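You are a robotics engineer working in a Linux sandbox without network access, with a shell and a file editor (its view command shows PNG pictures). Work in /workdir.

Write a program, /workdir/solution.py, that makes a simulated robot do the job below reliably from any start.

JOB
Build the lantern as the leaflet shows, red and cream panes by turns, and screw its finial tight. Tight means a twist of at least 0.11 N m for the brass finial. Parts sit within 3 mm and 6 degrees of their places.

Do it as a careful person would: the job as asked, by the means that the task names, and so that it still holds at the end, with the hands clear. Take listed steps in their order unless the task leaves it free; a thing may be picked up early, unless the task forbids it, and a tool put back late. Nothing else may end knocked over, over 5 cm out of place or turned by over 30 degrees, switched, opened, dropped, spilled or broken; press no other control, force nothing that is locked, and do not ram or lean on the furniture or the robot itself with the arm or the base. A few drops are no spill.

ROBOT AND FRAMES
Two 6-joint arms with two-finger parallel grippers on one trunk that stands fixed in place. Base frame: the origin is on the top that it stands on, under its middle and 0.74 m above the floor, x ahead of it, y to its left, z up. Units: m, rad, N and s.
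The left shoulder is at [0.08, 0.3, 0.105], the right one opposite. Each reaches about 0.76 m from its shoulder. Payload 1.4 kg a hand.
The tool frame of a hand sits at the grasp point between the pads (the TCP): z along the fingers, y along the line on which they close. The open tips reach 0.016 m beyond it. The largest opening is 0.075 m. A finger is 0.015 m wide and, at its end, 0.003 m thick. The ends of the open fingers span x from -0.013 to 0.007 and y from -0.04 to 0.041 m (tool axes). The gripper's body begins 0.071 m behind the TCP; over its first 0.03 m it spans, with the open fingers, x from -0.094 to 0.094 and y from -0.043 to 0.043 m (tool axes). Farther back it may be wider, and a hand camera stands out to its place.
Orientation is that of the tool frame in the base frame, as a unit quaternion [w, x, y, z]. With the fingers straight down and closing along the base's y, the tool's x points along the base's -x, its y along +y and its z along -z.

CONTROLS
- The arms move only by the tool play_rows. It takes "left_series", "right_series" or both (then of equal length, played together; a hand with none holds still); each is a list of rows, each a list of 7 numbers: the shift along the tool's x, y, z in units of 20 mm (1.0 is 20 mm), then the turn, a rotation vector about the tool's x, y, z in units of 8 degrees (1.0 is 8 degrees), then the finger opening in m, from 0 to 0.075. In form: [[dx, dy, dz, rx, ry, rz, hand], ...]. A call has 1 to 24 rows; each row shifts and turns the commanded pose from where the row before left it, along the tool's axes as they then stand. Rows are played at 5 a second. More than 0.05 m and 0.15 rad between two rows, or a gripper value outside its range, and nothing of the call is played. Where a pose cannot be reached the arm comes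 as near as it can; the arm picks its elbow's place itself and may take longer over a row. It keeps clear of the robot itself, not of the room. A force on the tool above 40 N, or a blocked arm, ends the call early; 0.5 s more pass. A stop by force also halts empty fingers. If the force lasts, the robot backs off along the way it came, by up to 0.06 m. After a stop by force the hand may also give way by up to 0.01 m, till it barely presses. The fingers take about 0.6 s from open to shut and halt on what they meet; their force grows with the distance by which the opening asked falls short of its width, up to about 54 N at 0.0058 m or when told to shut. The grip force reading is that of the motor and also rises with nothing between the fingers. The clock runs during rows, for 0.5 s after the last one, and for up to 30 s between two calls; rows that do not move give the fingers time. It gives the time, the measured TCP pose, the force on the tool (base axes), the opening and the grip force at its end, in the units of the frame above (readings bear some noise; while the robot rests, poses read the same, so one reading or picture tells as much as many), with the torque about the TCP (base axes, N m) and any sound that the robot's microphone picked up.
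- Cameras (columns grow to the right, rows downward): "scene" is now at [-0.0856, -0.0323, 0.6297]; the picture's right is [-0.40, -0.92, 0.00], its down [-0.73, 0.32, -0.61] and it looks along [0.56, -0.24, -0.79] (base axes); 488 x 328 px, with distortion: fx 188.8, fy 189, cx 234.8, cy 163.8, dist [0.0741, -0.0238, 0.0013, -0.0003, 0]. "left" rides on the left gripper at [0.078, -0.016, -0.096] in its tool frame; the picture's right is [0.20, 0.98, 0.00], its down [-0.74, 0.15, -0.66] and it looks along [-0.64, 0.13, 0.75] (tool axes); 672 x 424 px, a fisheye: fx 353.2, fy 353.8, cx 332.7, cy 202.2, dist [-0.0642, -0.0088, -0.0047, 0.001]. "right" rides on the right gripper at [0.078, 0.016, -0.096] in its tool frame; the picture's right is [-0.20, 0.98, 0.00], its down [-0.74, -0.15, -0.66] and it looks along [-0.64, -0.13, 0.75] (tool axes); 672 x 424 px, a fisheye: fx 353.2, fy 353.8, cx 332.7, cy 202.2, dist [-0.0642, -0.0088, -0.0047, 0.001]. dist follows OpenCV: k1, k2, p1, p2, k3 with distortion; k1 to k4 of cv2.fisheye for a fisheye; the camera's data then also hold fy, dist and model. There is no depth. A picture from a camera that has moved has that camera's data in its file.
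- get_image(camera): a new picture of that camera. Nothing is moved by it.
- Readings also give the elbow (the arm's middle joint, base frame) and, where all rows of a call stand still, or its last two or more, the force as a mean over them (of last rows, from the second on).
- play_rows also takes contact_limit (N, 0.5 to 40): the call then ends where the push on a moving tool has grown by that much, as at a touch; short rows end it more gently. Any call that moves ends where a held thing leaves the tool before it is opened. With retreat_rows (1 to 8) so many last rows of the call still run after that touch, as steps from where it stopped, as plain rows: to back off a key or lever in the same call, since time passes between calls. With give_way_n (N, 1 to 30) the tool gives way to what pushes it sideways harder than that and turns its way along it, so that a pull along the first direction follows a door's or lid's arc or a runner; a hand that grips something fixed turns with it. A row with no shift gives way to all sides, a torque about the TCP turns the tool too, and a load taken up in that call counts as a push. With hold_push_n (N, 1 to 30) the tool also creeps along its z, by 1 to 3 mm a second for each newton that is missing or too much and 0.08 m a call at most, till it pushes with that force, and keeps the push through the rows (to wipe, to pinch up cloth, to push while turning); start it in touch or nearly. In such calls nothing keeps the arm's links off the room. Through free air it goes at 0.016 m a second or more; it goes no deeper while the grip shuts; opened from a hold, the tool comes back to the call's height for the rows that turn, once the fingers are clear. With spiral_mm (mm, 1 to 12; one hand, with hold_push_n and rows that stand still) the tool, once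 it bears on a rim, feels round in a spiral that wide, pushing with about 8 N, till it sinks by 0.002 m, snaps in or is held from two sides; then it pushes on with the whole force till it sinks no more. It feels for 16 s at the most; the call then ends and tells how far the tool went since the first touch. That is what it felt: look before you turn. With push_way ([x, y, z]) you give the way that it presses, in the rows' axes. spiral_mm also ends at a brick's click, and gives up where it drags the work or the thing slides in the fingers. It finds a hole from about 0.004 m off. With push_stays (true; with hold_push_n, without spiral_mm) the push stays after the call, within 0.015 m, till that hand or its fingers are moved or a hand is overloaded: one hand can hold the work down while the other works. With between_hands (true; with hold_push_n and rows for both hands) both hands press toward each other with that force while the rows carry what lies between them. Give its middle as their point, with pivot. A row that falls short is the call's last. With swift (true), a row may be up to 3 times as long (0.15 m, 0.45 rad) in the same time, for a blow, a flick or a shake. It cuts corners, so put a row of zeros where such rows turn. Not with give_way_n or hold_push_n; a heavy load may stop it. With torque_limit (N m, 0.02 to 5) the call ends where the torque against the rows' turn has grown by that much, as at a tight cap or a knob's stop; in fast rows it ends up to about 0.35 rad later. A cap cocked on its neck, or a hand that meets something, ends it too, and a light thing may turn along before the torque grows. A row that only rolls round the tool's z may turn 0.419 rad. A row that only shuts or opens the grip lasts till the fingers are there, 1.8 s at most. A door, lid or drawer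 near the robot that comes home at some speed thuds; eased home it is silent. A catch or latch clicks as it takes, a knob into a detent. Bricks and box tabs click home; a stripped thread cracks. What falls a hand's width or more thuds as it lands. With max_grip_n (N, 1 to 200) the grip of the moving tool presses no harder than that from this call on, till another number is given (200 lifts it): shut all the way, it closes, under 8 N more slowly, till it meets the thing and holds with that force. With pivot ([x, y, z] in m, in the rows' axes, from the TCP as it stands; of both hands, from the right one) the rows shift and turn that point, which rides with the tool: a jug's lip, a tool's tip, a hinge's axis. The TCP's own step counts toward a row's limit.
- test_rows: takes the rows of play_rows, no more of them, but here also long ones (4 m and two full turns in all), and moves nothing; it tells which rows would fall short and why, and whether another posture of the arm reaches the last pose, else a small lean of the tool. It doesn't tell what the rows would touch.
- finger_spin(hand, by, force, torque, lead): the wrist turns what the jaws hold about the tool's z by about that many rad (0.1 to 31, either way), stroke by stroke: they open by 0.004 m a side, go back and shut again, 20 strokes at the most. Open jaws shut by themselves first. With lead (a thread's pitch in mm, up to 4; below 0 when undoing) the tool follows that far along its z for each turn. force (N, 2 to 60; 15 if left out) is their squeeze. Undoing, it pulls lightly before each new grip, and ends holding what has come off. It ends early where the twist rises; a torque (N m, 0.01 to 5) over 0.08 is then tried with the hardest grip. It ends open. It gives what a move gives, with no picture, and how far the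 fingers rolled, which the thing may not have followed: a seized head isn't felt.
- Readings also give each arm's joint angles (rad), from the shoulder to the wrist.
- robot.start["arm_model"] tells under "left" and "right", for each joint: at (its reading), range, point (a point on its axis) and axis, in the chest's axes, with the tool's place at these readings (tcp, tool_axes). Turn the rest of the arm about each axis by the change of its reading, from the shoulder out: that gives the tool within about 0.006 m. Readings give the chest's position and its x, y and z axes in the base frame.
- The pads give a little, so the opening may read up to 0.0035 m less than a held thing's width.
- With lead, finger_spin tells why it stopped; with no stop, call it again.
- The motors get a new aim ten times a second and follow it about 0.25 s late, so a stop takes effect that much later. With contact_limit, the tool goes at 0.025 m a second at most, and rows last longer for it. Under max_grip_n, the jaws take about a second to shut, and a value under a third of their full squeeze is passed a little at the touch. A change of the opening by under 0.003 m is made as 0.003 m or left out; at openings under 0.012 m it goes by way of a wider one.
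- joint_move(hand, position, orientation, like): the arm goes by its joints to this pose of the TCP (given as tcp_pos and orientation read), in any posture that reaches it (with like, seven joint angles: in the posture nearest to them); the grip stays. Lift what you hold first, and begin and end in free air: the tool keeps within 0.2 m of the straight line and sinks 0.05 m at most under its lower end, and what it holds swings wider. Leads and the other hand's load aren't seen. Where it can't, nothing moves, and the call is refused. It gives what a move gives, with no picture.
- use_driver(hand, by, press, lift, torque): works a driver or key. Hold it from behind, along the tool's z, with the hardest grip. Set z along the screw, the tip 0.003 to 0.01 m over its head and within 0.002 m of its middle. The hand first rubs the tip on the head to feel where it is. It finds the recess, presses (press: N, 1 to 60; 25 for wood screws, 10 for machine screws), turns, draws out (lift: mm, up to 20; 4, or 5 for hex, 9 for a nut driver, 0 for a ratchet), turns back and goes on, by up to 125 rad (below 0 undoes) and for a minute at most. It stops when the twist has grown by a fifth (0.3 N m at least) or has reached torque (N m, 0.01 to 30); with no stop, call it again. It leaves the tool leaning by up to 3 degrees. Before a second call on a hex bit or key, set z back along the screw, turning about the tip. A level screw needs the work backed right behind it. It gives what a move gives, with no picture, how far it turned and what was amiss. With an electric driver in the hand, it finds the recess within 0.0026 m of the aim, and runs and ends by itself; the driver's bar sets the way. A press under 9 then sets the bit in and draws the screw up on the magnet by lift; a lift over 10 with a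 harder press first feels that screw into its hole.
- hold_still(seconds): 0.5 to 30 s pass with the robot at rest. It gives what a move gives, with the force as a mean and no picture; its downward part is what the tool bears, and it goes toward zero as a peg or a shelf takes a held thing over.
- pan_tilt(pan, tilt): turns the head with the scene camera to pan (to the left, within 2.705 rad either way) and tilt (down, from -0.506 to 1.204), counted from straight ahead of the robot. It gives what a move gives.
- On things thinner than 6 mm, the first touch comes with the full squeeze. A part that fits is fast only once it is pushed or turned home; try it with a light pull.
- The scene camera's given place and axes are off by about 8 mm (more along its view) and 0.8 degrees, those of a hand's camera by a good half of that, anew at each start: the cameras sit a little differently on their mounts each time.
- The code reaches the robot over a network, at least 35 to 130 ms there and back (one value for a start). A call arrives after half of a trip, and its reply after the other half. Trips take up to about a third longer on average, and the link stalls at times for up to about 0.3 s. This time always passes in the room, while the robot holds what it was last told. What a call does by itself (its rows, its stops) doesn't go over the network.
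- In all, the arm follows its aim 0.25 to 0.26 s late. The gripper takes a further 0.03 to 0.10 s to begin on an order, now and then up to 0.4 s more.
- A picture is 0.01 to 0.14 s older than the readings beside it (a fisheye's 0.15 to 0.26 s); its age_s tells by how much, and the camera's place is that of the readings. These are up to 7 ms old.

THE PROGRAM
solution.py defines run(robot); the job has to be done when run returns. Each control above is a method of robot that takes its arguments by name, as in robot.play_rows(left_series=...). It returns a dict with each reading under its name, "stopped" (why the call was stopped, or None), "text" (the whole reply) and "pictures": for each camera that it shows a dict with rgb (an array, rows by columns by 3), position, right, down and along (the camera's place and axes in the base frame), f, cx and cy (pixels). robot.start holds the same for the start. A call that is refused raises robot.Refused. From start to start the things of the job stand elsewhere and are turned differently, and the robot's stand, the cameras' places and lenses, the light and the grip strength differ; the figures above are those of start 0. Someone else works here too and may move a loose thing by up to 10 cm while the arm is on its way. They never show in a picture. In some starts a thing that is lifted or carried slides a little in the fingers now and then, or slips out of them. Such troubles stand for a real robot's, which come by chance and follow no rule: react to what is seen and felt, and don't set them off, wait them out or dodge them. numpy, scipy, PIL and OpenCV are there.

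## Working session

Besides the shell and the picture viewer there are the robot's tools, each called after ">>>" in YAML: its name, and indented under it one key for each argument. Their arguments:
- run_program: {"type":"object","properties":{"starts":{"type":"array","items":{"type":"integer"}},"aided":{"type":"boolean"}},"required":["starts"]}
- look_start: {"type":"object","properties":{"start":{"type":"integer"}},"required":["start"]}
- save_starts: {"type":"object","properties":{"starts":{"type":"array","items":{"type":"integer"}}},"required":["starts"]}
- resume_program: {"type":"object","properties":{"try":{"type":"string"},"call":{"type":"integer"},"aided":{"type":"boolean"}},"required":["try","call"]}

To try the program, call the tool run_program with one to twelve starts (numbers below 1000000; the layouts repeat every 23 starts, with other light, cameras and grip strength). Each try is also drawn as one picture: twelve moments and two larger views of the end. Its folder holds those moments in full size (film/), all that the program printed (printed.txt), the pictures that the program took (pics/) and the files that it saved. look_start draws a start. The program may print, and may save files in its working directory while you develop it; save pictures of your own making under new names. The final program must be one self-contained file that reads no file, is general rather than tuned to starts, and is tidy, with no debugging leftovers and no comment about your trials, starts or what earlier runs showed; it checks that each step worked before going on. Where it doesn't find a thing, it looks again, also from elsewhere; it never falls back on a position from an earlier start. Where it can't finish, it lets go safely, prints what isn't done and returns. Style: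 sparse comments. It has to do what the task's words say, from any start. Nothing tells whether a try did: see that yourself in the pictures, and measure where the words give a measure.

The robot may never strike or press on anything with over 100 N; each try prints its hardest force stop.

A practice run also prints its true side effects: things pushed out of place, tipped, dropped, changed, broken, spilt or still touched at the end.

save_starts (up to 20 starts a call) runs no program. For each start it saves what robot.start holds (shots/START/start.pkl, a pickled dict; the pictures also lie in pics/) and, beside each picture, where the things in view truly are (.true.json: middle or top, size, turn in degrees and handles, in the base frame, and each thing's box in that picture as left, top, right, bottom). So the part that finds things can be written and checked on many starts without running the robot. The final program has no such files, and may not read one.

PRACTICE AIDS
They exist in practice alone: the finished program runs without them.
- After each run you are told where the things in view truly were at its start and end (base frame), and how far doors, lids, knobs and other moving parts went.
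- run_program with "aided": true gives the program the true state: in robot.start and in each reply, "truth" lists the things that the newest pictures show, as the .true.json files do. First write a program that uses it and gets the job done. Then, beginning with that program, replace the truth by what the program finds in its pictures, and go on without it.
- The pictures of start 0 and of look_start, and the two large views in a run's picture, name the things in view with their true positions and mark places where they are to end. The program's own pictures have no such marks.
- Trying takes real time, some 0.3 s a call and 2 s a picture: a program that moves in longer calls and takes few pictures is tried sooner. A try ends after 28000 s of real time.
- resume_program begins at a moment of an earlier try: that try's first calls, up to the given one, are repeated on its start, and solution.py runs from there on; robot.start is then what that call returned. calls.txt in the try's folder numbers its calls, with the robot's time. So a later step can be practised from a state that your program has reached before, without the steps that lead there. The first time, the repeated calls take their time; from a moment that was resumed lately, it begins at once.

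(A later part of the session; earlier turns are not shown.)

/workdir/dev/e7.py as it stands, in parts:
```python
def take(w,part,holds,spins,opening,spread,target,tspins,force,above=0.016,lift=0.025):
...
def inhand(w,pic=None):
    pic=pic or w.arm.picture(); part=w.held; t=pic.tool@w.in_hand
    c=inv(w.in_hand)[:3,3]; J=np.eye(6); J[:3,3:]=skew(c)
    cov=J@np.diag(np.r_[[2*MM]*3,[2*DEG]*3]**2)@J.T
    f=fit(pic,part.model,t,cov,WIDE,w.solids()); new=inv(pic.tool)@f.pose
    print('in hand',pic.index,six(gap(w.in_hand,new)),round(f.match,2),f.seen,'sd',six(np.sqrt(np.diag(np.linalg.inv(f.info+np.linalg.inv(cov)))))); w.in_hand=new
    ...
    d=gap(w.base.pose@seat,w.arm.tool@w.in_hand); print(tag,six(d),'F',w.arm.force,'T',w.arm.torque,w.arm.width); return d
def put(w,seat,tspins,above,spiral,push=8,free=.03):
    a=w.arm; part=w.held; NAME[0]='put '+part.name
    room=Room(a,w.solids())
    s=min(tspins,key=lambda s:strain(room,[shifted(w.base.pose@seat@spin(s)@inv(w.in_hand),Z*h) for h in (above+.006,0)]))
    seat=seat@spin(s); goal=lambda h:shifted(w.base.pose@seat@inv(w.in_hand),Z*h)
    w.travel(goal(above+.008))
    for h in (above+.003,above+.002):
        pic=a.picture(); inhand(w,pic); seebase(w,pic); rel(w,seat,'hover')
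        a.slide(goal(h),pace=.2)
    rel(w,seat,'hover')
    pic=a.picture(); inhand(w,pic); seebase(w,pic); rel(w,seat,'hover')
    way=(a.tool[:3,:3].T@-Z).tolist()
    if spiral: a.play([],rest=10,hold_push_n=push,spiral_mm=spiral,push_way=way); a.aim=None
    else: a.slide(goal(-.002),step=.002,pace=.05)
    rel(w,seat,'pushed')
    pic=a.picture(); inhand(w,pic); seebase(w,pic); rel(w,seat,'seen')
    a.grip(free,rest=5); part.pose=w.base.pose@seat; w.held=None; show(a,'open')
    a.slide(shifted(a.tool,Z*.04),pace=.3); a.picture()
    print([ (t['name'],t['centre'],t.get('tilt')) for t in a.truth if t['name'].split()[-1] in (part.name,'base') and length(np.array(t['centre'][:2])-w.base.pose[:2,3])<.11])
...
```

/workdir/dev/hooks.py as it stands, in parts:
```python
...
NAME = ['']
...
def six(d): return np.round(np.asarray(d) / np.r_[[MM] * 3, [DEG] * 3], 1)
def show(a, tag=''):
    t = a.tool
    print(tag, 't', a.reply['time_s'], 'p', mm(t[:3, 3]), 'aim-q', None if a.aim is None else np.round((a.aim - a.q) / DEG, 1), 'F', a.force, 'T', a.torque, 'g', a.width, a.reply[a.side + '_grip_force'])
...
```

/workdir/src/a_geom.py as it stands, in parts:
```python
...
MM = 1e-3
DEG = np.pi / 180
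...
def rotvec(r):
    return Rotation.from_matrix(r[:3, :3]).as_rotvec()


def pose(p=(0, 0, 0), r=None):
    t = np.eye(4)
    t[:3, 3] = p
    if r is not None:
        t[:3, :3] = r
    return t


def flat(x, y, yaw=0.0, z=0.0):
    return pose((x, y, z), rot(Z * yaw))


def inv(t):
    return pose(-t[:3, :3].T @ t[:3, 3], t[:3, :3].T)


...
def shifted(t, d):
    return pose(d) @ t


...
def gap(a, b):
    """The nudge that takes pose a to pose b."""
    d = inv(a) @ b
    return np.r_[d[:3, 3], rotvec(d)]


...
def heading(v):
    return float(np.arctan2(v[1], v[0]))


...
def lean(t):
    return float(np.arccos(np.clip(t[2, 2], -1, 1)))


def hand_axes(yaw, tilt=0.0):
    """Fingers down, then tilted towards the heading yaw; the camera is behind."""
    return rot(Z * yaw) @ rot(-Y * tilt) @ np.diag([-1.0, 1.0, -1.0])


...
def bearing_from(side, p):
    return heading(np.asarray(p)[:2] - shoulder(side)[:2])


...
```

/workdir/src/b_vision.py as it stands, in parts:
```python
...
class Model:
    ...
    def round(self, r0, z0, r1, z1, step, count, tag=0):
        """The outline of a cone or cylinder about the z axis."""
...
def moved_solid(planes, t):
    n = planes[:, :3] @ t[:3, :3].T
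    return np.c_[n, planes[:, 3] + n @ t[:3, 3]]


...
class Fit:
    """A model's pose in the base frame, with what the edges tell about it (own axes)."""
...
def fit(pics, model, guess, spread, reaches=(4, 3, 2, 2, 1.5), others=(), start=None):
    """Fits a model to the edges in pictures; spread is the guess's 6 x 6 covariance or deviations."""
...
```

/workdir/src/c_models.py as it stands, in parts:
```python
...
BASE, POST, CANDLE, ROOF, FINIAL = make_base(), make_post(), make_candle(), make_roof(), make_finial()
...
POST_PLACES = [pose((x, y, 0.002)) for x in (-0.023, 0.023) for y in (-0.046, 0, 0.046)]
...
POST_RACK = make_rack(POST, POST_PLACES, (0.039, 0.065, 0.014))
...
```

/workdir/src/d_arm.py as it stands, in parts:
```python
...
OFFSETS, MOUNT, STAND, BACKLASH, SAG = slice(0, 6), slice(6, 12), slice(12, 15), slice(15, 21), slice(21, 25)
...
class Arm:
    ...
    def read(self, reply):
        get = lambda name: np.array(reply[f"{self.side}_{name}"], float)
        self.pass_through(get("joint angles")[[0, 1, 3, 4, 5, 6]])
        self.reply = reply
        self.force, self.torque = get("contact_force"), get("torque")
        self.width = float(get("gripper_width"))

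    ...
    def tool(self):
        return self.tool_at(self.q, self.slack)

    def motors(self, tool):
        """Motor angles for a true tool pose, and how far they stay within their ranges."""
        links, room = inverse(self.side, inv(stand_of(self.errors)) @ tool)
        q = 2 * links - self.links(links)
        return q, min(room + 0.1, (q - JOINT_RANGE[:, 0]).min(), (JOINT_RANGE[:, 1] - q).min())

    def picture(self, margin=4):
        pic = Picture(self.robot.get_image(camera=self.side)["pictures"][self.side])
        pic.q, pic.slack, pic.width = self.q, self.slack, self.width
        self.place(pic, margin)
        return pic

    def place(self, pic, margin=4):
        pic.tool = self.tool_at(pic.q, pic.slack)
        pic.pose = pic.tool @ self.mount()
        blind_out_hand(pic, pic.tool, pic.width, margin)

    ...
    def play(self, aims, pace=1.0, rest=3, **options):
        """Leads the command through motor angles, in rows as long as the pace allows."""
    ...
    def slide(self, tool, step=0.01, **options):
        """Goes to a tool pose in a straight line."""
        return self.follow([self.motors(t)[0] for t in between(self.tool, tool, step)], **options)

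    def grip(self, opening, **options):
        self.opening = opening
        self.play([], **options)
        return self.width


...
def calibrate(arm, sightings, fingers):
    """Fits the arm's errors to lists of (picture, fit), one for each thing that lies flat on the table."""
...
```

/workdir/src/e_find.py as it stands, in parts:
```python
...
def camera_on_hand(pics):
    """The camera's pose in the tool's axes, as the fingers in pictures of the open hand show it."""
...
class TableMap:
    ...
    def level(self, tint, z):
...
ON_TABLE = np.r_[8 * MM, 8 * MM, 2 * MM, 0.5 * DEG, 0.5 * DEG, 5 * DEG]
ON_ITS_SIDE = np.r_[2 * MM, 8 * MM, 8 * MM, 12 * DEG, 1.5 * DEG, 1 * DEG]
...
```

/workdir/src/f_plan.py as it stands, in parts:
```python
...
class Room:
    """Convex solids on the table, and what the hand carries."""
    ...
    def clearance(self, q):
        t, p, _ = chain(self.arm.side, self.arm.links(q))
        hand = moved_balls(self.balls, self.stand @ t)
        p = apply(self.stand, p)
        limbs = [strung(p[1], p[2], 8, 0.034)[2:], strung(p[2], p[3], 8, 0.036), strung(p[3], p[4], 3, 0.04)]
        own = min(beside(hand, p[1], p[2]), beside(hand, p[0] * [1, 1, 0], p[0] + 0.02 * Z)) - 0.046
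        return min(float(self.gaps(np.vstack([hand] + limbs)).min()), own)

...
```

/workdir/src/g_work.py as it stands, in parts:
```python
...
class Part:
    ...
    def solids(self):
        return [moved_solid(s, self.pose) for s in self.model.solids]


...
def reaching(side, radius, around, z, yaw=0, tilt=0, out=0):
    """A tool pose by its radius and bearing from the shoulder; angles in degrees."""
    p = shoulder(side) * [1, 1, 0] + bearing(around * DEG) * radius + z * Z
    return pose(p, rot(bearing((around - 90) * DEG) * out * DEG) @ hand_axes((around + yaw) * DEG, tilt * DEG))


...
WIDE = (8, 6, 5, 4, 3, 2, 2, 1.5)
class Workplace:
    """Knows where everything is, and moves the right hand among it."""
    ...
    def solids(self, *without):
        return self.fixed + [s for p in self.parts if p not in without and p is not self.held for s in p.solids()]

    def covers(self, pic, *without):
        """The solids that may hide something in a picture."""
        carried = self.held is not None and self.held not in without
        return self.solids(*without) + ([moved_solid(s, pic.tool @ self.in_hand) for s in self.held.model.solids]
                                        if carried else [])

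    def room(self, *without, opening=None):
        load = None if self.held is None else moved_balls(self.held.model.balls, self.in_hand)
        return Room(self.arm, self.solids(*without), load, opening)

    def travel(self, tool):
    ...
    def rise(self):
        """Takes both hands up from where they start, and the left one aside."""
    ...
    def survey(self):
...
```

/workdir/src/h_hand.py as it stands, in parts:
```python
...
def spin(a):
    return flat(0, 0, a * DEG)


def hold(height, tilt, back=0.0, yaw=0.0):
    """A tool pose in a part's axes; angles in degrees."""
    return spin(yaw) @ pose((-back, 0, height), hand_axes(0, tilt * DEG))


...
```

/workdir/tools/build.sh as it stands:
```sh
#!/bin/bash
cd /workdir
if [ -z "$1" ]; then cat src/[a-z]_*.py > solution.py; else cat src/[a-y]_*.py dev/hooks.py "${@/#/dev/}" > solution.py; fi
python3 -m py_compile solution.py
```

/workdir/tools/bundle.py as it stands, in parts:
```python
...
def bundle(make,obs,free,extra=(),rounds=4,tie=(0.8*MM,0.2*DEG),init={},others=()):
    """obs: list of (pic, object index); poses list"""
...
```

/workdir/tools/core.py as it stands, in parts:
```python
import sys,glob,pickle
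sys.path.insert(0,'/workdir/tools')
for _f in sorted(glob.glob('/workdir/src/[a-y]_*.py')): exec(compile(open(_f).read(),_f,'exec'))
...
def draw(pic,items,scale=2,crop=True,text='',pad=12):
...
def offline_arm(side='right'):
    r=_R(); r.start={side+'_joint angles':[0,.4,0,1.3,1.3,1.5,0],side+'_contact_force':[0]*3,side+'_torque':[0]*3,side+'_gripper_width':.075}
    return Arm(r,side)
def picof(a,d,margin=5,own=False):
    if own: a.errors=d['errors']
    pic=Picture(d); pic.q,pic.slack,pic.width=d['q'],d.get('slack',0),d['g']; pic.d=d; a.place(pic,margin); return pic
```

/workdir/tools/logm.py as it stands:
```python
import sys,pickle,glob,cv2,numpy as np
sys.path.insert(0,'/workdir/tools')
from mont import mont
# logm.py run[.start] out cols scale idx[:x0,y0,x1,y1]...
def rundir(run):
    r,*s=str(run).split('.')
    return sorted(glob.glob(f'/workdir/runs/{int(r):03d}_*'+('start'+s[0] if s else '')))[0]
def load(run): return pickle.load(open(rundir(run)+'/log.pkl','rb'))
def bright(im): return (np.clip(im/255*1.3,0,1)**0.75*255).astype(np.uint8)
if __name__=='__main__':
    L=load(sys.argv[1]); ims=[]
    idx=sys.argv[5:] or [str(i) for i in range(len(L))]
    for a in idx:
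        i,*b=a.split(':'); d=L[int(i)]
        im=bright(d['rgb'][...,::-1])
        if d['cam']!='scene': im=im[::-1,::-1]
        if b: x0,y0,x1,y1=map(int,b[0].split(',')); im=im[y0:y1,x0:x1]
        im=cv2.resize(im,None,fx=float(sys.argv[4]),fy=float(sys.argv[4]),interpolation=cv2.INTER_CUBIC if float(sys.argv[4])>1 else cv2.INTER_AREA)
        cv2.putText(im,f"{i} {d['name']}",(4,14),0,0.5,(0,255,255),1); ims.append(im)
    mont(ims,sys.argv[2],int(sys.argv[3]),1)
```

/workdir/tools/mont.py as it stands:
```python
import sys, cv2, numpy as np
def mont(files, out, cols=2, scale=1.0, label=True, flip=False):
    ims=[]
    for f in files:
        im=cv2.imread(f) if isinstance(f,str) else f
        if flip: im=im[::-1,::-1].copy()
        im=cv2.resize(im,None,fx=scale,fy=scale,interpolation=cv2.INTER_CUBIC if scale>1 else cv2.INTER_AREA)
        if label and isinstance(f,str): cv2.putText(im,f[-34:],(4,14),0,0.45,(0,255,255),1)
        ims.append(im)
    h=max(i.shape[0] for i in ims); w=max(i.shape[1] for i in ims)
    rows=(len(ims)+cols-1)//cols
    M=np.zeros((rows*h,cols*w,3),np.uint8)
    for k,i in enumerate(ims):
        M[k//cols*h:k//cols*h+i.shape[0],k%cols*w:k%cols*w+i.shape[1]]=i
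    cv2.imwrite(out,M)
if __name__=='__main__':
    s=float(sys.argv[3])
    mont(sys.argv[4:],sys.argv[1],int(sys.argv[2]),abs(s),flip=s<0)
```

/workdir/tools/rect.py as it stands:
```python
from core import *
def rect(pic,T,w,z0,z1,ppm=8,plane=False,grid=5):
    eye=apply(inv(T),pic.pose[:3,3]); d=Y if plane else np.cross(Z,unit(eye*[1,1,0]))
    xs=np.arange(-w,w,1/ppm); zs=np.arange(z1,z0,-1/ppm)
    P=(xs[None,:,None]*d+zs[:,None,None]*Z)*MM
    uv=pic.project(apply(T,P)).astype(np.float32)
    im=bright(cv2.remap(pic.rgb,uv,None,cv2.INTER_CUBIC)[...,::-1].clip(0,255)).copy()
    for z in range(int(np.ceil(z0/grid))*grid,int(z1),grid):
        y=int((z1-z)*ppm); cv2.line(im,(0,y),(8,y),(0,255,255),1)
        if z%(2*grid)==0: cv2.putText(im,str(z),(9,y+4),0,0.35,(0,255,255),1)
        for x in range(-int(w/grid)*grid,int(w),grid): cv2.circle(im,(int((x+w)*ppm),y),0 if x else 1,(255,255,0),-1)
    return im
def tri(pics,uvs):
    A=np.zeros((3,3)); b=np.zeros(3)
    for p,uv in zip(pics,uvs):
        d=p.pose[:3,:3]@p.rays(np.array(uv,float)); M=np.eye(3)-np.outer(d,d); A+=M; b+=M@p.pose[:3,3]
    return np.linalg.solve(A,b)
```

```bash
cd /workdir; cut -c1-170 runs/012_start0/printed.txt | head -95
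cat > tools/fits.py <<'EOF'
import sys; sys.path.insert(0,'/workdir/tools')
from core import *
# fits.py run out cols scale idx[:x0,y0,x1,y1]...   draws logged fits
L=load(sys.argv[1]); a=offline_arm(); ims=[]; sc=float(sys.argv[4])
for arg in sys.argv[5:]:
    i,*b=arg.split(':'); d=L[int(i)]
    if d['cam']=='scene': im=cv2.resize(bright(d['rgb'][...,::-1]),None,fx=sc,fy=sc,interpolation=cv2.INTER_CUBIC)
    else:
        p=picof(a,d,4,own=True); fs=[]; last={}
        for f in d.get('fits',[]): last[(f['model'],)+tuple((f['guess'][:2,3]/.02).round())]=f
        for f in last.values(): fs.append(Fit(f['pose'],0,0,f['match'],f['seen'],f['marks'].astype(float),f['hits']))
        im=draw(p,fs,sc,False)
    if b: x0,y0,x1,y1=(int(int(v)*sc) for v in b[0].split(',')); im=np.ascontiguousarray(im[y0:y1,x0:x1])
    cv2.putText(im,f"{i} {d['name']} "+' '.join('%s %.2f/%d'%(f['model'],f['match'],f['seen']) for f in d.get('fits',[])[-2:]),(3,13),0,.45,(0,255,255),1); ims.append(im)
mont(ims,sys.argv[2],int(sys.argv[3]),1)
EOF
python3 tools/fits.py 12 /workdir/view/a.png 4 1.5 19:190,100,510,424 24:190,100,510,424 26:190,100,510,424 29:190,100,510,424 32:190,100,510,424 40:190,100,510,424 42:190,100,510,424 44:190,100,510,424 47:190,100,510,424 48:190,100,510,424 55:190,100,510,424 57:190,100,510,424
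```

```text
survey 67.00524353981018 [ 0.   0.   0.4  0.2  0.  -0.1] [-2.3967 -0.19   -0.4687]
plan 0.04 tilt 8 spin 270
look 18 [ 1.3 -1.2  0.9 -0.1 -0.1  0. ] 0.79 87
look 19 [-0.6  0.3  0.1  0.   0.1 -0. ] 0.76 87
at [-1.7  0.5 -0.8 -0.3 -0.7 -0.4]
 t 91.1 p [ 119.7 -447.8   40.1] aim-q [ 0.2  0.4  1.  -1.1  0.   0.5] F [-1.8 -0.5  1.4] T [ 0.    0.01 -0.03] g 0.0601 0.1
shut t 94.5 p [ 119.7 -447.7   38.6] aim-q [ 0.2  0.2  0.7 -0.7  0.1  0.6] F [-0.1  0.   4.3] T [ 0.03  0.06 -0.04] g 0.0369 16.0
lifted t 98.2 p [ 119.  -446.5   78.2] aim-q [-0.2 -0.5 -1.3  0.8  0.1 -0. ] F [ 0.5  1.  -2. ] T [-0.02 -0.01  0.  ] g 0.0369 15.9
in hand 20 [-0.1 -0.7  0.3 -0.7  0.  -0. ] 0.6 57 sd [0.1 0.3 0.5 0.4 0.2 2. ]
in hand 21 [-0.1  0.2  0.3 -0.6  0.1  0. ] 0.53 55 sd [0.1 0.3 0.7 0.7 0.2 2. ]
base 21 [ 0.3  0.6 -0.4 -0.  -0.1  0.1] 0.9 263
hover [-0.4 -0.7 13.7 -0.4  0.   0.2] F [-1.9 -0.7 -2.2] T [-0.01  0.05 -0.03] 0.0369
in hand 22 [-0. -0.  0.  0.  0.  0.] 0.53 55 sd [0.1 0.3 0.7 0.8 0.2 2. ]
base 22 [-0.5 -0.2 -0.  -0.1  0.1 -0.1] 0.88 252
hover [-0.5  0.4 12.   0.1  0.1  0. ] F [-1.1 -0.3 -0.9] T [ 0.08 -0.01  0.02] 0.0369
hover [ 0.2  0.1  9.9 -0.1 -0.1  0.1] F [ 1.4 -0.5  0.6] T [-0.04  0.02 -0.03] 0.0369
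in hand 23 [-0.1 -0.1  0.3 -0.5  0.1  0. ] 0.44 55 sd [0.1 0.3 0.7 0.9 0.2 2. ]
base 23 [ 1.  -0.1  0.7 -0.  -0.2  0.2] 0.89 257
hover [-0.3  0.7  9.5 -0.3  0.1 -0.1] F [ 1.4 -0.5  0.6] T [-0.04  0.02 -0.03] 0.0369
   [put candle 130.3] None the right tool went since the first touch: [0.0005, 0.0001, 0.0]
pushed [-0.5  0.1 -0.3  0.4 -0.1  0.5] F [0.2 0.7 8.4] T [ 0.01 -0.07  0.01] 0.0369
in hand 24 [ 0.1  0.6 -0.4  0.8  0.   0. ] 0.66 41 sd [0.2 0.7 0.4 0.4 0.2 2. ]
base 24 [-0.5 -0.3 -1.3  0.1  0.1 -0.2] 0.87 256
seen [ 0.1  0.4  0.6  1.1 -0.1  0.7] F [0.2 0.7 8.4] T [ 0.01 -0.07  0.01] 0.0369
open t 133.2 p [ 358.1 -176.2   56.2] aim-q [-0.1  0.1  0.1 -0.2  0.  -0.1] F [0.1 0.9 0.7] T [-0.01  0.    0.  ] g 0.0549 0.0
[('lantern base', [0.372, -0.174, 0.016], 0), ('electric candle', [0.372, -0.174, 0.051], 0)]
plan 0.03 tilt 10 spin 75
look 26 [-1.6 -0.8  2.1  1.6 -0.5 -0. ] 0.61 137
look 27 [ 0.1  0.6 -0.4  0.2 -0.2  0. ] 0.63 137
at [-1.   0.9 -1.6  0.1 -0.8 -0. ]
 t 145.4 p [193.  -26.9 133.9] aim-q [ 0.4 -1.6  1.3 -1.2 -0.   0.2] F [0.8 2.8 1.6] T [-0.03  0.02 -0.03] g 0.0309 0.1
shut t 148.2 p [192.8 -27.1 132.7] aim-q [ 0.4 -1.1  0.6 -0.6 -0.   0.2] F [1.4 1.8 1.4] T [0. 0. 0.] g 0.0122 20.9
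lifted t 151.1 p [192.4 -29.  156. ] aim-q [-0.1  0.9 -1.4  0.8  0.1  0.1] F [-1.1 -2.8 -2.9] T [ 0.   -0.03 -0.01] g 0.0122 20.7
in hand 28 [-0.3 -1.3  0.5  0.   0.1  0. ] 0.59 99 sd [0.2 0.3 0.7 0.3 0.1 2. ]
in hand 29 [-0.6 -1.5  1.  -0.2  0.1  0. ] 0.63 100 sd [0.1 0.3 0.6 0.2 0.1 2. ]
base 29 [1.2 1.2 1.2 0.  0.2 0.3] 0.92 119
hover [ 3.5 -5.8 18.4 -0.3  0.2 -0.4] F [-3.2 -0.5 -2.5] T [-0.01 -0.04 -0.04] 0.0122
in hand 30 [ 0.2  0.4  0.4  0.3 -0.1  0. ] 0.65 99 sd [0.2 0.3 0.6 0.2 0.1 2. ]
base 30 [-0.  -1.5  0.2 -0.1 -0.1 -0.2] 0.89 108
hover [-0.3  1.8 15.5  0.7 -0.2  0.2] F [ 0.7 -0.3  3. ] T [0.02 0.02 0.03] 0.0122
hover [-1.4 -0.9 15.   0.3  0.1  0.2] F [-3.9 -0.7 -1.4] T [-0.01 -0.04 -0.02] 0.0122
in hand 31 [-1.  -2.8 -0.3 -1.4  0.4 -0. ] 0.66 100 sd [0.1 0.3 0.5 0.2 0.1 2. ]
base 31 [-0.5  0.6 -0.7  0.1  0.   0. ] 0.89 109
hover [-2.  -3.1 15.5 -1.   0.4  0.2] F [-3.9 -0.7 -1.4] T [-0.01 -0.04 -0.02] 0.0122
pushed [-1.1 -3.9  3.4 -0.2  0.  -0.1] F [2.  0.1 4.8] T [-0.01  0.05  0.05] 0.0122
in hand 32 [ 0.1 -0.2 -0.4 -0.3  0.  -0. ] 0.72 92 sd [0.2 0.3 0.6 0.3 0.1 2. ]
base 32 [ 0.3 -1.1  0.  -0.1 -0.1  0. ] 0.92 120
seen [-1.8 -4.9  2.9 -0.6  0.1 -0.1] F [2.  0.1 4.8] T [-0.01  0.05  0.05] 0.0122
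open t 167.5 p [ 432.1 -176.6  146.1] aim-q [ 0.2 -0.4  0.7 -0.6  0.6  0.7] F [3.2 1.4 1.8] T [0.01 0.04 0.  ] g 0.0302 0.1
[('lantern base', [0.372, -0.174, 0.016], 0), ('lantern post', [0.444, -0.176, 0.092], 1)]
plan 0.03 tilt 10 spin 75
look 34 [-2.2 -0.8  1.6  1.3 -0.3 -0. ] 0.59 131
look 35 [ 0.8 -0.3  0.4  0.2 -0.2 -0. ] 0.62 138
at [-0.5 -0.3 -2.6  0.2 -0.7  0.1]
 t 178.3 p [238.6 -26.4 133.3] aim-q [-0.3 -1.6  1.1 -1.   0.6 -0.7] F [1.2 3.4 2.1] T [-0.05  0.04 -0.04] g 0.0333 0.0
shut t 181.7 p [238.5 -27.5 131.3] aim-q [-0.3 -1.2  0.3 -0.4  0.4 -0.7] F [0.5 2.6 0.9] T [-0.01  0.06 -0.03] g 0.0122 20.6
lifted t 184.5 p [237.2 -28.1 157.2] aim-q [ 0.1  1.  -0.9  0.6  0.2  0. ] F [-1.2 -1.8 -2.4] T [ 0.05 -0.02  0.02] g 0.0122 20.4
in hand 36 [ 0.3 -1.1 -1.  -0.3 -0.6  0. ] 0.54 99 sd [0.2 0.3 0.8 0.3 0.1 2. ]
in hand 37 [-0.6 -1.5  1.8  0.2  0.1  0. ] 0.68 98 sd [0.2 0.3 0.6 0.2 0.1 2. ]
base 37 [-0.6  1.3 -0.2  0.   0.1 -0.1] 0.93 137
hover [ 3.1 -4.8 21.8  0.2  0.1 -0.1] F [-2.1 -0.4 -1.9] T [0.04 0.02 0.05] 0.0122
in hand 38 [-0.2 -0.7  0.7  0.  -0.   0. ] 0.64 98 sd [0.2 0.3 0.6 0.2 0.1 2. ]
base 38 [ 1.  -0.3  0.5  0.1 -0.  -0. ] 0.9 126
hover [ 1.  -3.3 14.9  0.1 -0.1 -0.2] F [ 0.7 -0.7  0.3] T [-0.06  0.04  0.03] 0.0122
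hover [ 0.6 -1.7 14.7 -0.   0.1 -0.1] F [-3.4 -2.1 -2.7] T [-0.02 -0.07  0.  ] 0.0122
in hand 39 [-1.1 -2.6 -0.5 -1.3  0.6 -0. ] 0.65 99 sd [0.2 0.4 0.6 0.3 0.1 2. ]
base 39 [-0.5  0.3 -0.9  0.1  0.   0.1] 0.89 123
hover [-0.3 -3.7 15.1 -1.3  0.6 -0.2] F [-3.4 -2.1 -2.7] T [-0.02 -0.07  0.  ] 0.0122
   [put post 210.3] None the right tool went since the first touch: [0.0009, -0.0008, -0.0009]
pushed [-1.   6.3  1.7  3.7  0.1  0.1] F [ 2.4  1.  11.5] T [-0.01 -0.01 -0.05] 0.0122
in hand 40 [-1.6 -6.8  2.1 -2.8  0.6  0. ] 0.71 91 sd [0.2 0.2 0.5 0.2 0.1 2. ]
base 40 [-0.4  2.  -0.6 -0.1  0.   0.4] 0.89 113
seen [-0.3  0.3  4.   0.9  0.8 -0.2] F [ 2.4  1.  11.5] T [-0.01 -0.01 -0.05] 0.0122
open t 213.2 p [ 397.8 -113.9  147. ] aim-q [0.1 0.1 0.1 0.  0.  0. ] F [ 1.5  0.9 -0.5] T [-0.01 -0.01 -0.03] g 0.0302 0.1
[('lantern base', [0.372, -0.174, 0.016], 0), ('lantern post', [0.444, -0.176, 0.092], 0), ('lantern post', [0.409, -0.113, 0.092], 0)]
plan 0.25 tilt 10 spin 180
look 42 [-0.7 -0.4  0.4  0.1  0.1 -0.1] 0.7 80
look 43 [ 0.9  0.5  0.2  0.  -0.2 -0.1] 0.69 80
at [-0.5 -0.4  1.3  0.1 -0.1 -0.1]
 t 224.9 p [ 215.3 -377.9  126.9] aim-q [-0.3 -0.8  1.2 -1.  -0.6  0.7] F [2.  0.7 1.3] T [0.03 0.04 0.02] g 0.026 0.1
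shut t 227.9 p [ 214.7 -377.5  126.7] aim-q [-0.3 -0.4  0.9 -0.9 -0.6  0.6] F [ 1.3 -0.8  2.4] T [0.01 0.06 0.03] g 0.0044 28.1
lifted t 230.3 p [ 213.8 -376.6  144.3] aim-q [-0.   0.6 -1.4  0.9 -0.2 -0.2] F [-0.5  0.5 -2.2] T [-0.04 -0.06  0.01] g 0.0044 27.9
in hand 44 [ 0.7  1.  -0.2  0.3 -0.2 -0.3] 0.65 69 sd [0.1 0.9 1.9 0.9 0.1 0.2]
in hand 45 [ 0.3  1.  -0.2  0.5 -0.1  0.3] 0.52 69 sd [0.1 0.9 1.9 0.8 0.1 0.2]
base 45 [-0.9 -2.2  1.2 -0.1 -0.2 -0.3] 0.92 191
hover [-3.1  2.5 15.2  0.6  0.8  0.4] F [ 1.2 -0.2  0.5] T [ 0.04 -0.02  0.01] 0.0044
in hand 46 [-0.1 -1.7  0.1 -0.6 -0.  -0.1] 0.63 59 sd [0.1 2.4 2.  1.2 0.1 0.2]
base 46 [ 0.3 -0.3  0.2 -0.1 -0.1 -0.1] 0.91 185
hover [-0.6 -1.2 12.8 -0.4  0.4 -0.1] F [2.6 0.8 1.6] T [0.03 0.07 0.04] 0.0044
hover [-0.3  1.1 13.   0.1  0.3  0.1] F [1.4 1.  1.2] T [-0.03 -0.01 -0.04] 0.0044
in hand 47 [-0.1 -0.7  0.1 -0.3  0.1  0.3] 0.63 57 sd [0.2 2.9 2.  1.3 0.1 0.3]
base 47 [ 0.4  0.5 -0.2  0.1  0.  -0. ] 0.91 185
hover [-0.5 -0.2 13.1 -0.3  0.3  0.4] F [1.4 1.  1.2] T [-0.03 -0.01 -0.04] 0.0044
pushed [ 0.1  0.  11.3 -0.4 -1.7  0.2] F [ 0.9 -0.5 12.2] T [-0.09  0.21  0.05] 0.0044
in hand 48 [-0.8  0.5 -0.1  0.3  0.3 -0.1] 0.65 57 sd [0.1 3.1 2.  1.4 0.1 0.2]
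```

View /workdir/view/a.png

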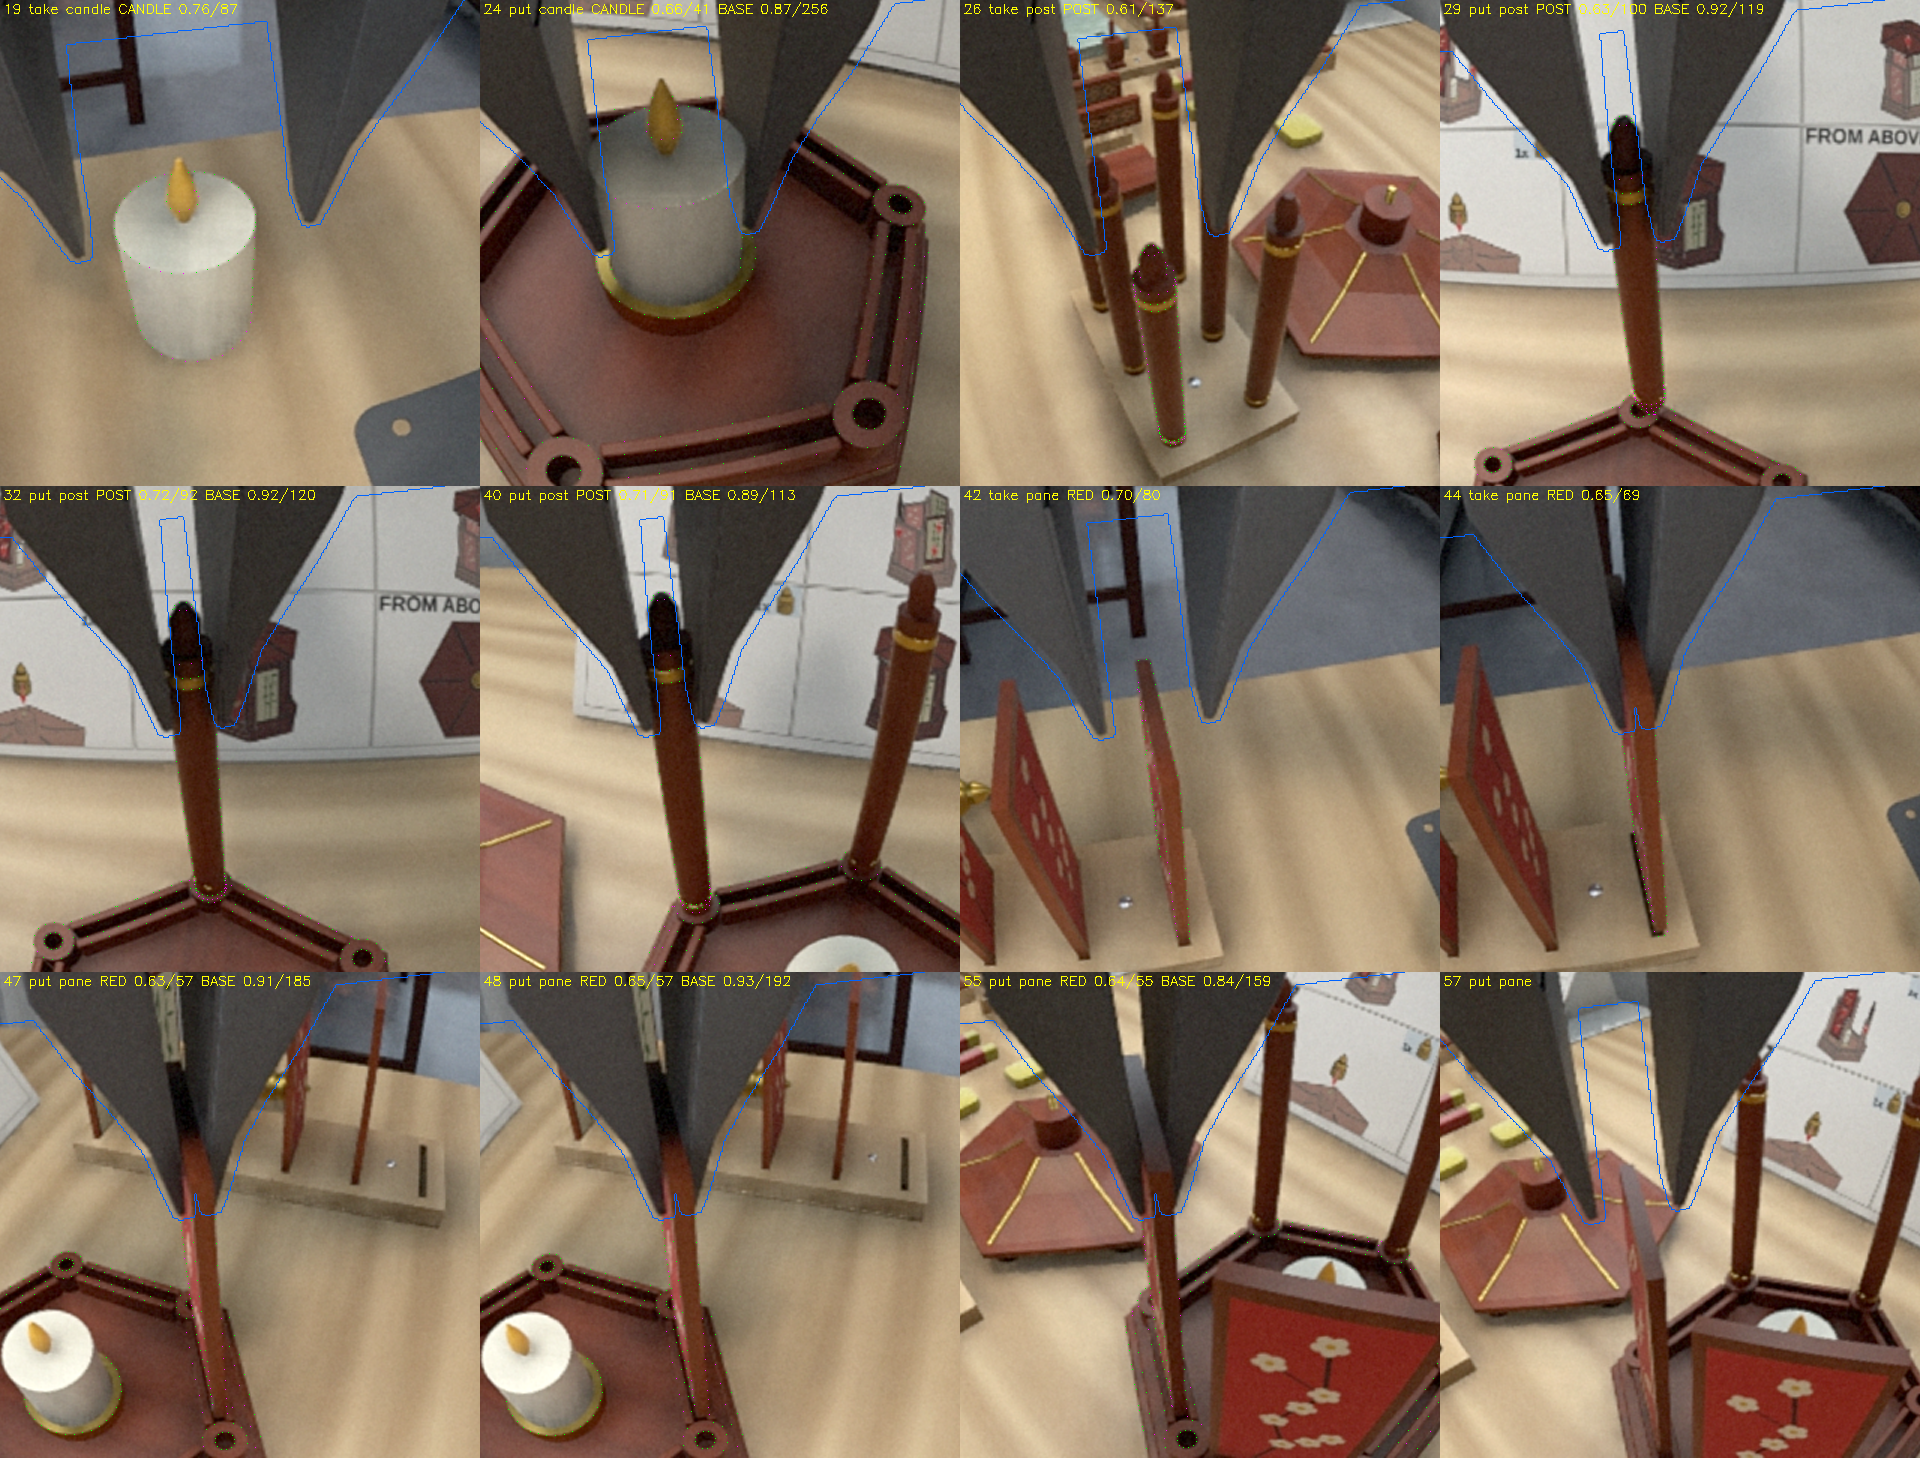

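```bash
cd /workdir/tools; cat > t20.py <<'EOF'
from bundle import *
L=load(11); err,B,parts=pickle.load(open(rundir(11)+'/cal.pkl','rb'))
a=offline_arm(); a.errors[:12]=err
for d in L: d['slack']=np.sign(d['slack'])
P=[picof(a,d) for d in L]; R=[T for k,T in parts if k=='ROOF'][0]
oth=[moved_solid(s,T) for k,T in parts if k in('POST','RED','CREAM') for s in POST.solids]
def seen(m,T): return [(p,f) for p in P for f in [fit(p,m,T,[.008]*3+[.03]*3,(9,8,6,4,3,2,2,1.5),oth)] if f.seen>120 and f.match>.6]
for it in range(2):
    B,R=calibrate(a,[seen(BASE,B),seen(ROOF,R)],camera_on_hand(P[:6]))
    for p in P: a.place(p)
print(a.errors[STAND],a.errors[:6]/DEG)
PR=fit([P[i] for i in (28,29,30,24,25,27)],POST_RACK,flat(.2458,.0258),ON_TABLE,WIDE).pose; print(PR[:3,3],lean(PR)/DEG)
idx=[17,18,19,20,23,24,25,27,28,29,30]
poses=[PR@t for t in POST_PLACES]
m,poses=bundle(make_post,([(P[i],o) for i in idx for o in range(6)],poses),'r pin tip shoulder band b0 b1'.split(),rounds=7,others=[moved_solid(POST_RACK.solids[-1],PR)])
for T in poses: print(T[:3,3],rotvec(T)/DEG)
ims=[draw(P[i],[fit(P[i],m,T,[1e-4]*6,(1.5,),[moved_solid(s,U) for U in poses if U is not T for s in m.solids]) for T in poses[:1]],3) for i in (28,29,30,27,25)]
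L=load(12); a=offline_arm()
for i in (28,29,31,36): ims.append(draw(picof(a,L[i],own=True),[],6,False)[330*6:410*6,290*6:370*6])
mont(ims,'/workdir/view/a.png',9,1)
EOF
python3 t20.py
```

```text
[-0.0003 -0.0026 -0.0226] [ 0.      0.2335  0.5135 -4.2032 -0.5766 -1.1707]
[ 0.2457  0.0252 -0.0005] 0.327945252975447
make_post r=6.30(0.01) pin=3.87(0.03) tip=1.73(0.03) shoulder=12.02(0.07) band=6.42(0.03) b0=17.40(0.06) b1=20.75(0.05) hit 0.77
[ 0.2219 -0.0209  0.0026] [-0.0794  0.0681  0.1234]
[0.2218 0.0251 0.0026] [0.0214 0.15   0.1257]
[0.2217 0.071  0.0026] [-0.0095  0.0879  0.1246]
[ 0.268  -0.0208  0.0025] [-0.0281 -0.0866  0.1272]
[0.2679 0.0252 0.0024] [ 0.0711 -0.0266  0.1291]
[0.2677 0.0711 0.0024] [0.1052 0.0479 0.1269]
```

View /workdir/view/a.png

```text
read_image /workdir/view/a.png failed: ret.returncode=1, ret.stderr=b'convert: the picture is 4320x803 pixels; each side may be at most 4096\n'
```

```bash
cd /workdir; python3 - <<'EOF'
import cv2
im=cv2.imread('view/a.png'); w=480
import numpy as np
top=np.hstack([im[:,k*w:k*w+300] for k in range(5)]); bot=im[:480,5*w:]
out=np.zeros((803+480,1920,3),np.uint8); out[:803,:1500]=top; out[803:,:bot.shape[1]]=bot
cv2.imwrite('view/a.png',out)
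EOF
```

```text
(no output)
```

View /workdir/view/a.png

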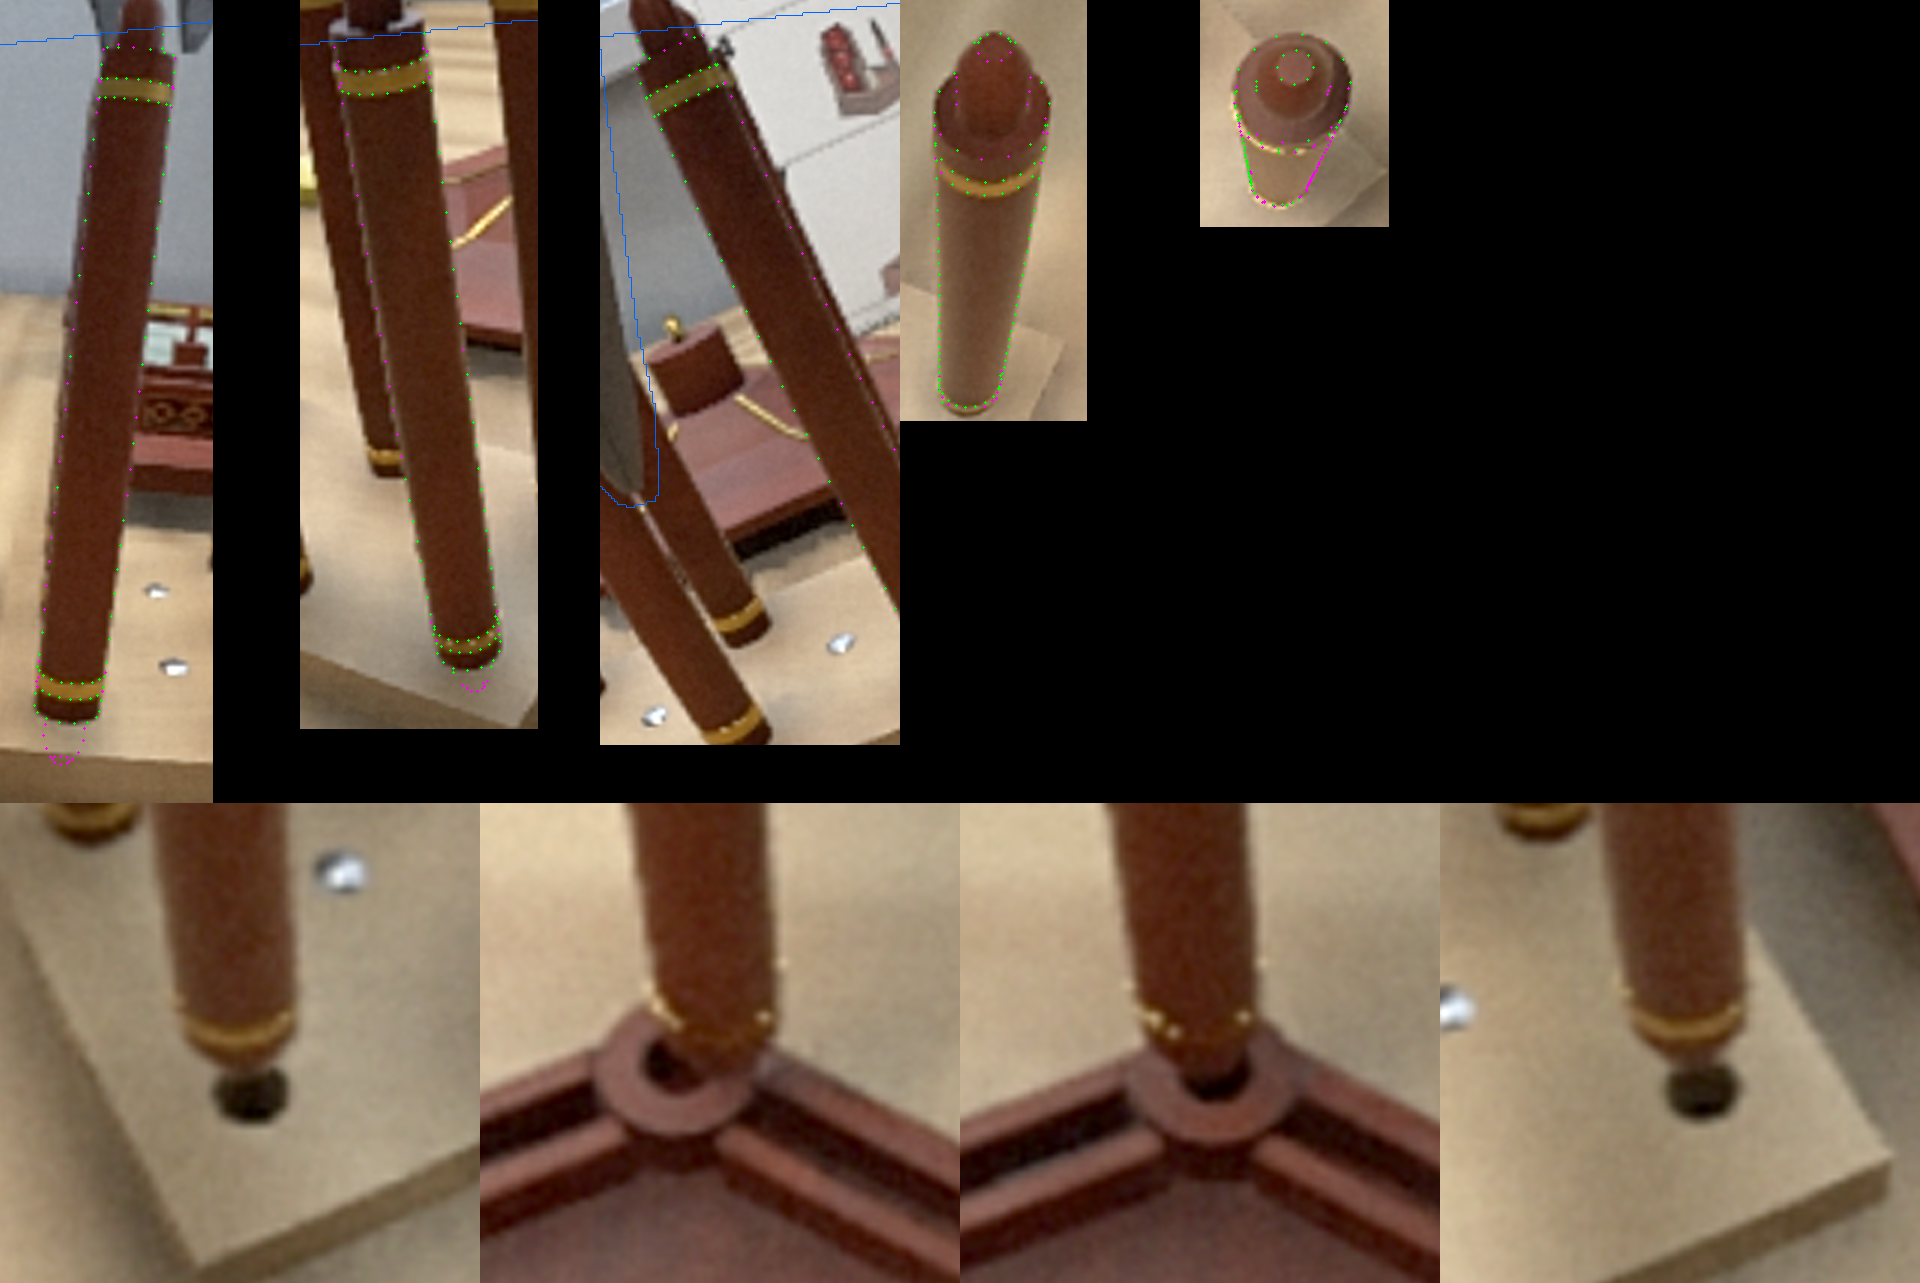

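```bash
cd /workdir; sed -i 's/def make_post(r=.*/def make_post(r=6.3, pin=3.85, tip=1.75, taper=4.0, shoulder=12.0, band=6.45, b0=17.4, b1=20.75):/' src/c_models.py; cd tools; cat > t21.py <<'EOF'
from core import *
a=offline_arm(); room=Room(a,[],None,.035)
for z in (.24,.23):
  print('z',z)
  for tilt in (25,30,35,40,50,60):
    row=[]
    for r in (.17,.21,.25,.29,.33,.37):
        ok=[]
        for yaw in range(-130,131,5):
            q,s=a.motors(reaching('right',r,20,z,yaw,tilt))
            if s>.04 and room.clearance(q)>.005: ok.append(yaw)
        runs=[]
        for y in ok:
            if runs and y==runs[-1][1]+5: runs[-1][1]=y
            else: runs.append([y,y])
        row.append(str(runs).ljust(26))
    print(tilt,*row)
EOF
python3 t21.py
```

```text
z 0.24
25 [[-15, 15]]                [[-35, 35]]                [[-40, 40]]                [[-45, 45]]                [[-40, 40]]                [[-35, 35]]               
30 [[-30, 30]]                [[-40, 40]]                [[-50, 50]]                [[-50, 50]]                [[-50, 50]]                [[-45, 45]]               
35 [[-35, 35]]                [[-45, 45]]                [[-50, 50]]                [[-55, 55]]                [[-55, 55]]                [[-55, 55]]               
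40 [[-35, 35]]                [[-45, 45]]                [[-55, 55]]                [[-55, 55]]                [[-60, 60]]                [[-55, 55]]               
50 [[-35, 35]]                [[-45, 45]]                [[-55, 55]]                [[-60, 60]]                [[-60, 60]]                [[-60, 60]]               
60 [[-30, 30]]                [[-45, 45]]                [[-55, 55]]                [[-60, 60]]                [[-60, 60]]                [[-65, 65]]               
z 0.23
25 [[-25, 25]]                [[-40, 40]]                [[-45, 45]]                [[-50, 50]]                [[-50, 50]]                [[-40, 40]]               
30 [[-35, 35]]                [[-45, 45]]                [[-50, 50]]                [[-55, 55]]                [[-55, 55]]                [[-50, 50]]               
35 [[-40, 40]]                [[-50, 50]]                [[-55, 55]]                [[-60, 60]]                [[-60, 60]]                [[-55, 55]]               
40 [[-40, 40]]                [[-50, 50]]                [[-55, 55]]                [[-60, 60]]                [[-60, 60]]                [[-60, 60]]               
50 [[-35, 35]]                [[-50, 50]]                [[-55, 55]]                [[-60, 60]]                [[-65, 65]]                [[-65, 65]]               
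60 [[-30, 30]]                [[-45, 45]]                [[-55, 55]]                [[-60, 60]]                [[-65, 65]]                [[-65, 65]]               
```

```bash
cd /workdir; python3 - <<'EOF'
s=open('dev/e7.py').read()
open('dev/lib1.py','w').write(s[:s.index('def put(')])
EOF
cat > dev/e8.py <<'EOF'
def ftruth(a):
    a.picture(); return [(t['name'][-6:],t['centre'],t['yaw'],t.get('tilt')) for t in a.truth if t['name'] in('brass finial','lantern roof')]
def probe(robot):
    w=Workplace(robot); a=w.arm; NAME[0]='survey'; w.rise(); w.survey()
    fin=w.finial; roof=w.roof; seat=pose(Z*.058)
    take(w,fin,[(0,hold(.016,60,.006))],[0],.045,ON_ITS_SIDE,roof.pose@seat,range(0,360,15),20,lift=.04)
    NAME[0]='onto'
    def seeroof(pic):
        f=fit(pic,ROOF,level(roof.pose),np.r_[3*MM,3*MM,1.5*MM,.4*DEG,.4*DEG,1*DEG],WIDE,w.covers(pic,roof)); print('roof',pic.index,six(gap(roof.pose,f.pose)),round(f.match,2),f.seen); roof.pose=f.pose
    s=spin((bearing_from('right',roof.pose[:3,3])-heading(roof.pose[:3,0]))/DEG-30)
    goal=lambda h:shifted(roof.pose@seat@s@inv(w.in_hand),Z*h)
    def rel(tag): print(tag,six(gap(roof.pose@seat@s,a.tool@w.in_hand)),'F',a.force,'T',a.torque,a.width)
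    w.travel(goal(.03))
    for h in (.016,.013,.012):
        pic=a.picture(); inhand(w,pic); seeroof(pic); rel('hover'); a.slide(goal(h),pace=.2)
    rel('hover'); a.picture()
    way=(a.tool[:3,:3].T@-Z).tolist()
    a.play([],rest=10,hold_push_n=5,spiral_mm=3,push_way=way); a.aim=None
    rel('pushed'); pic=a.picture(); inhand(w,pic); seeroof(pic); rel('seen'); print(ftruth(a))
    a.grip(.045,rest=5); print('open',ftruth(a)); fin.pose=a.tool@w.in_hand; w.held=None
    a.slide(shifted(a.tool,Z*.04)); print(ftruth(a))
    NAME[0]='spin'
    c=roof.pose[:3,3]; az=bearing_from('right',c)
    w.travel(pose(c+Z*.115,hand_axes(az,0))); pic=a.picture(); seeroof(pic); c=roof.pose[:3,3]
    a.slide(pose([c[0],c[1],fin.pose[2,3]+.018],hand_axes(az,0)),pace=.2); show(a)
    for k in range(9):
        a.read(robot.finger_spin(hand='right',by=3.0,force=8,lead=1.0,torque=.07)); show(a,'spin'); print(ftruth(a))
        if 'twist' in a.reply['text'] and k>2: break
EOF
tools/build.sh lib1.py e8.py
```

```text
(no output)
```

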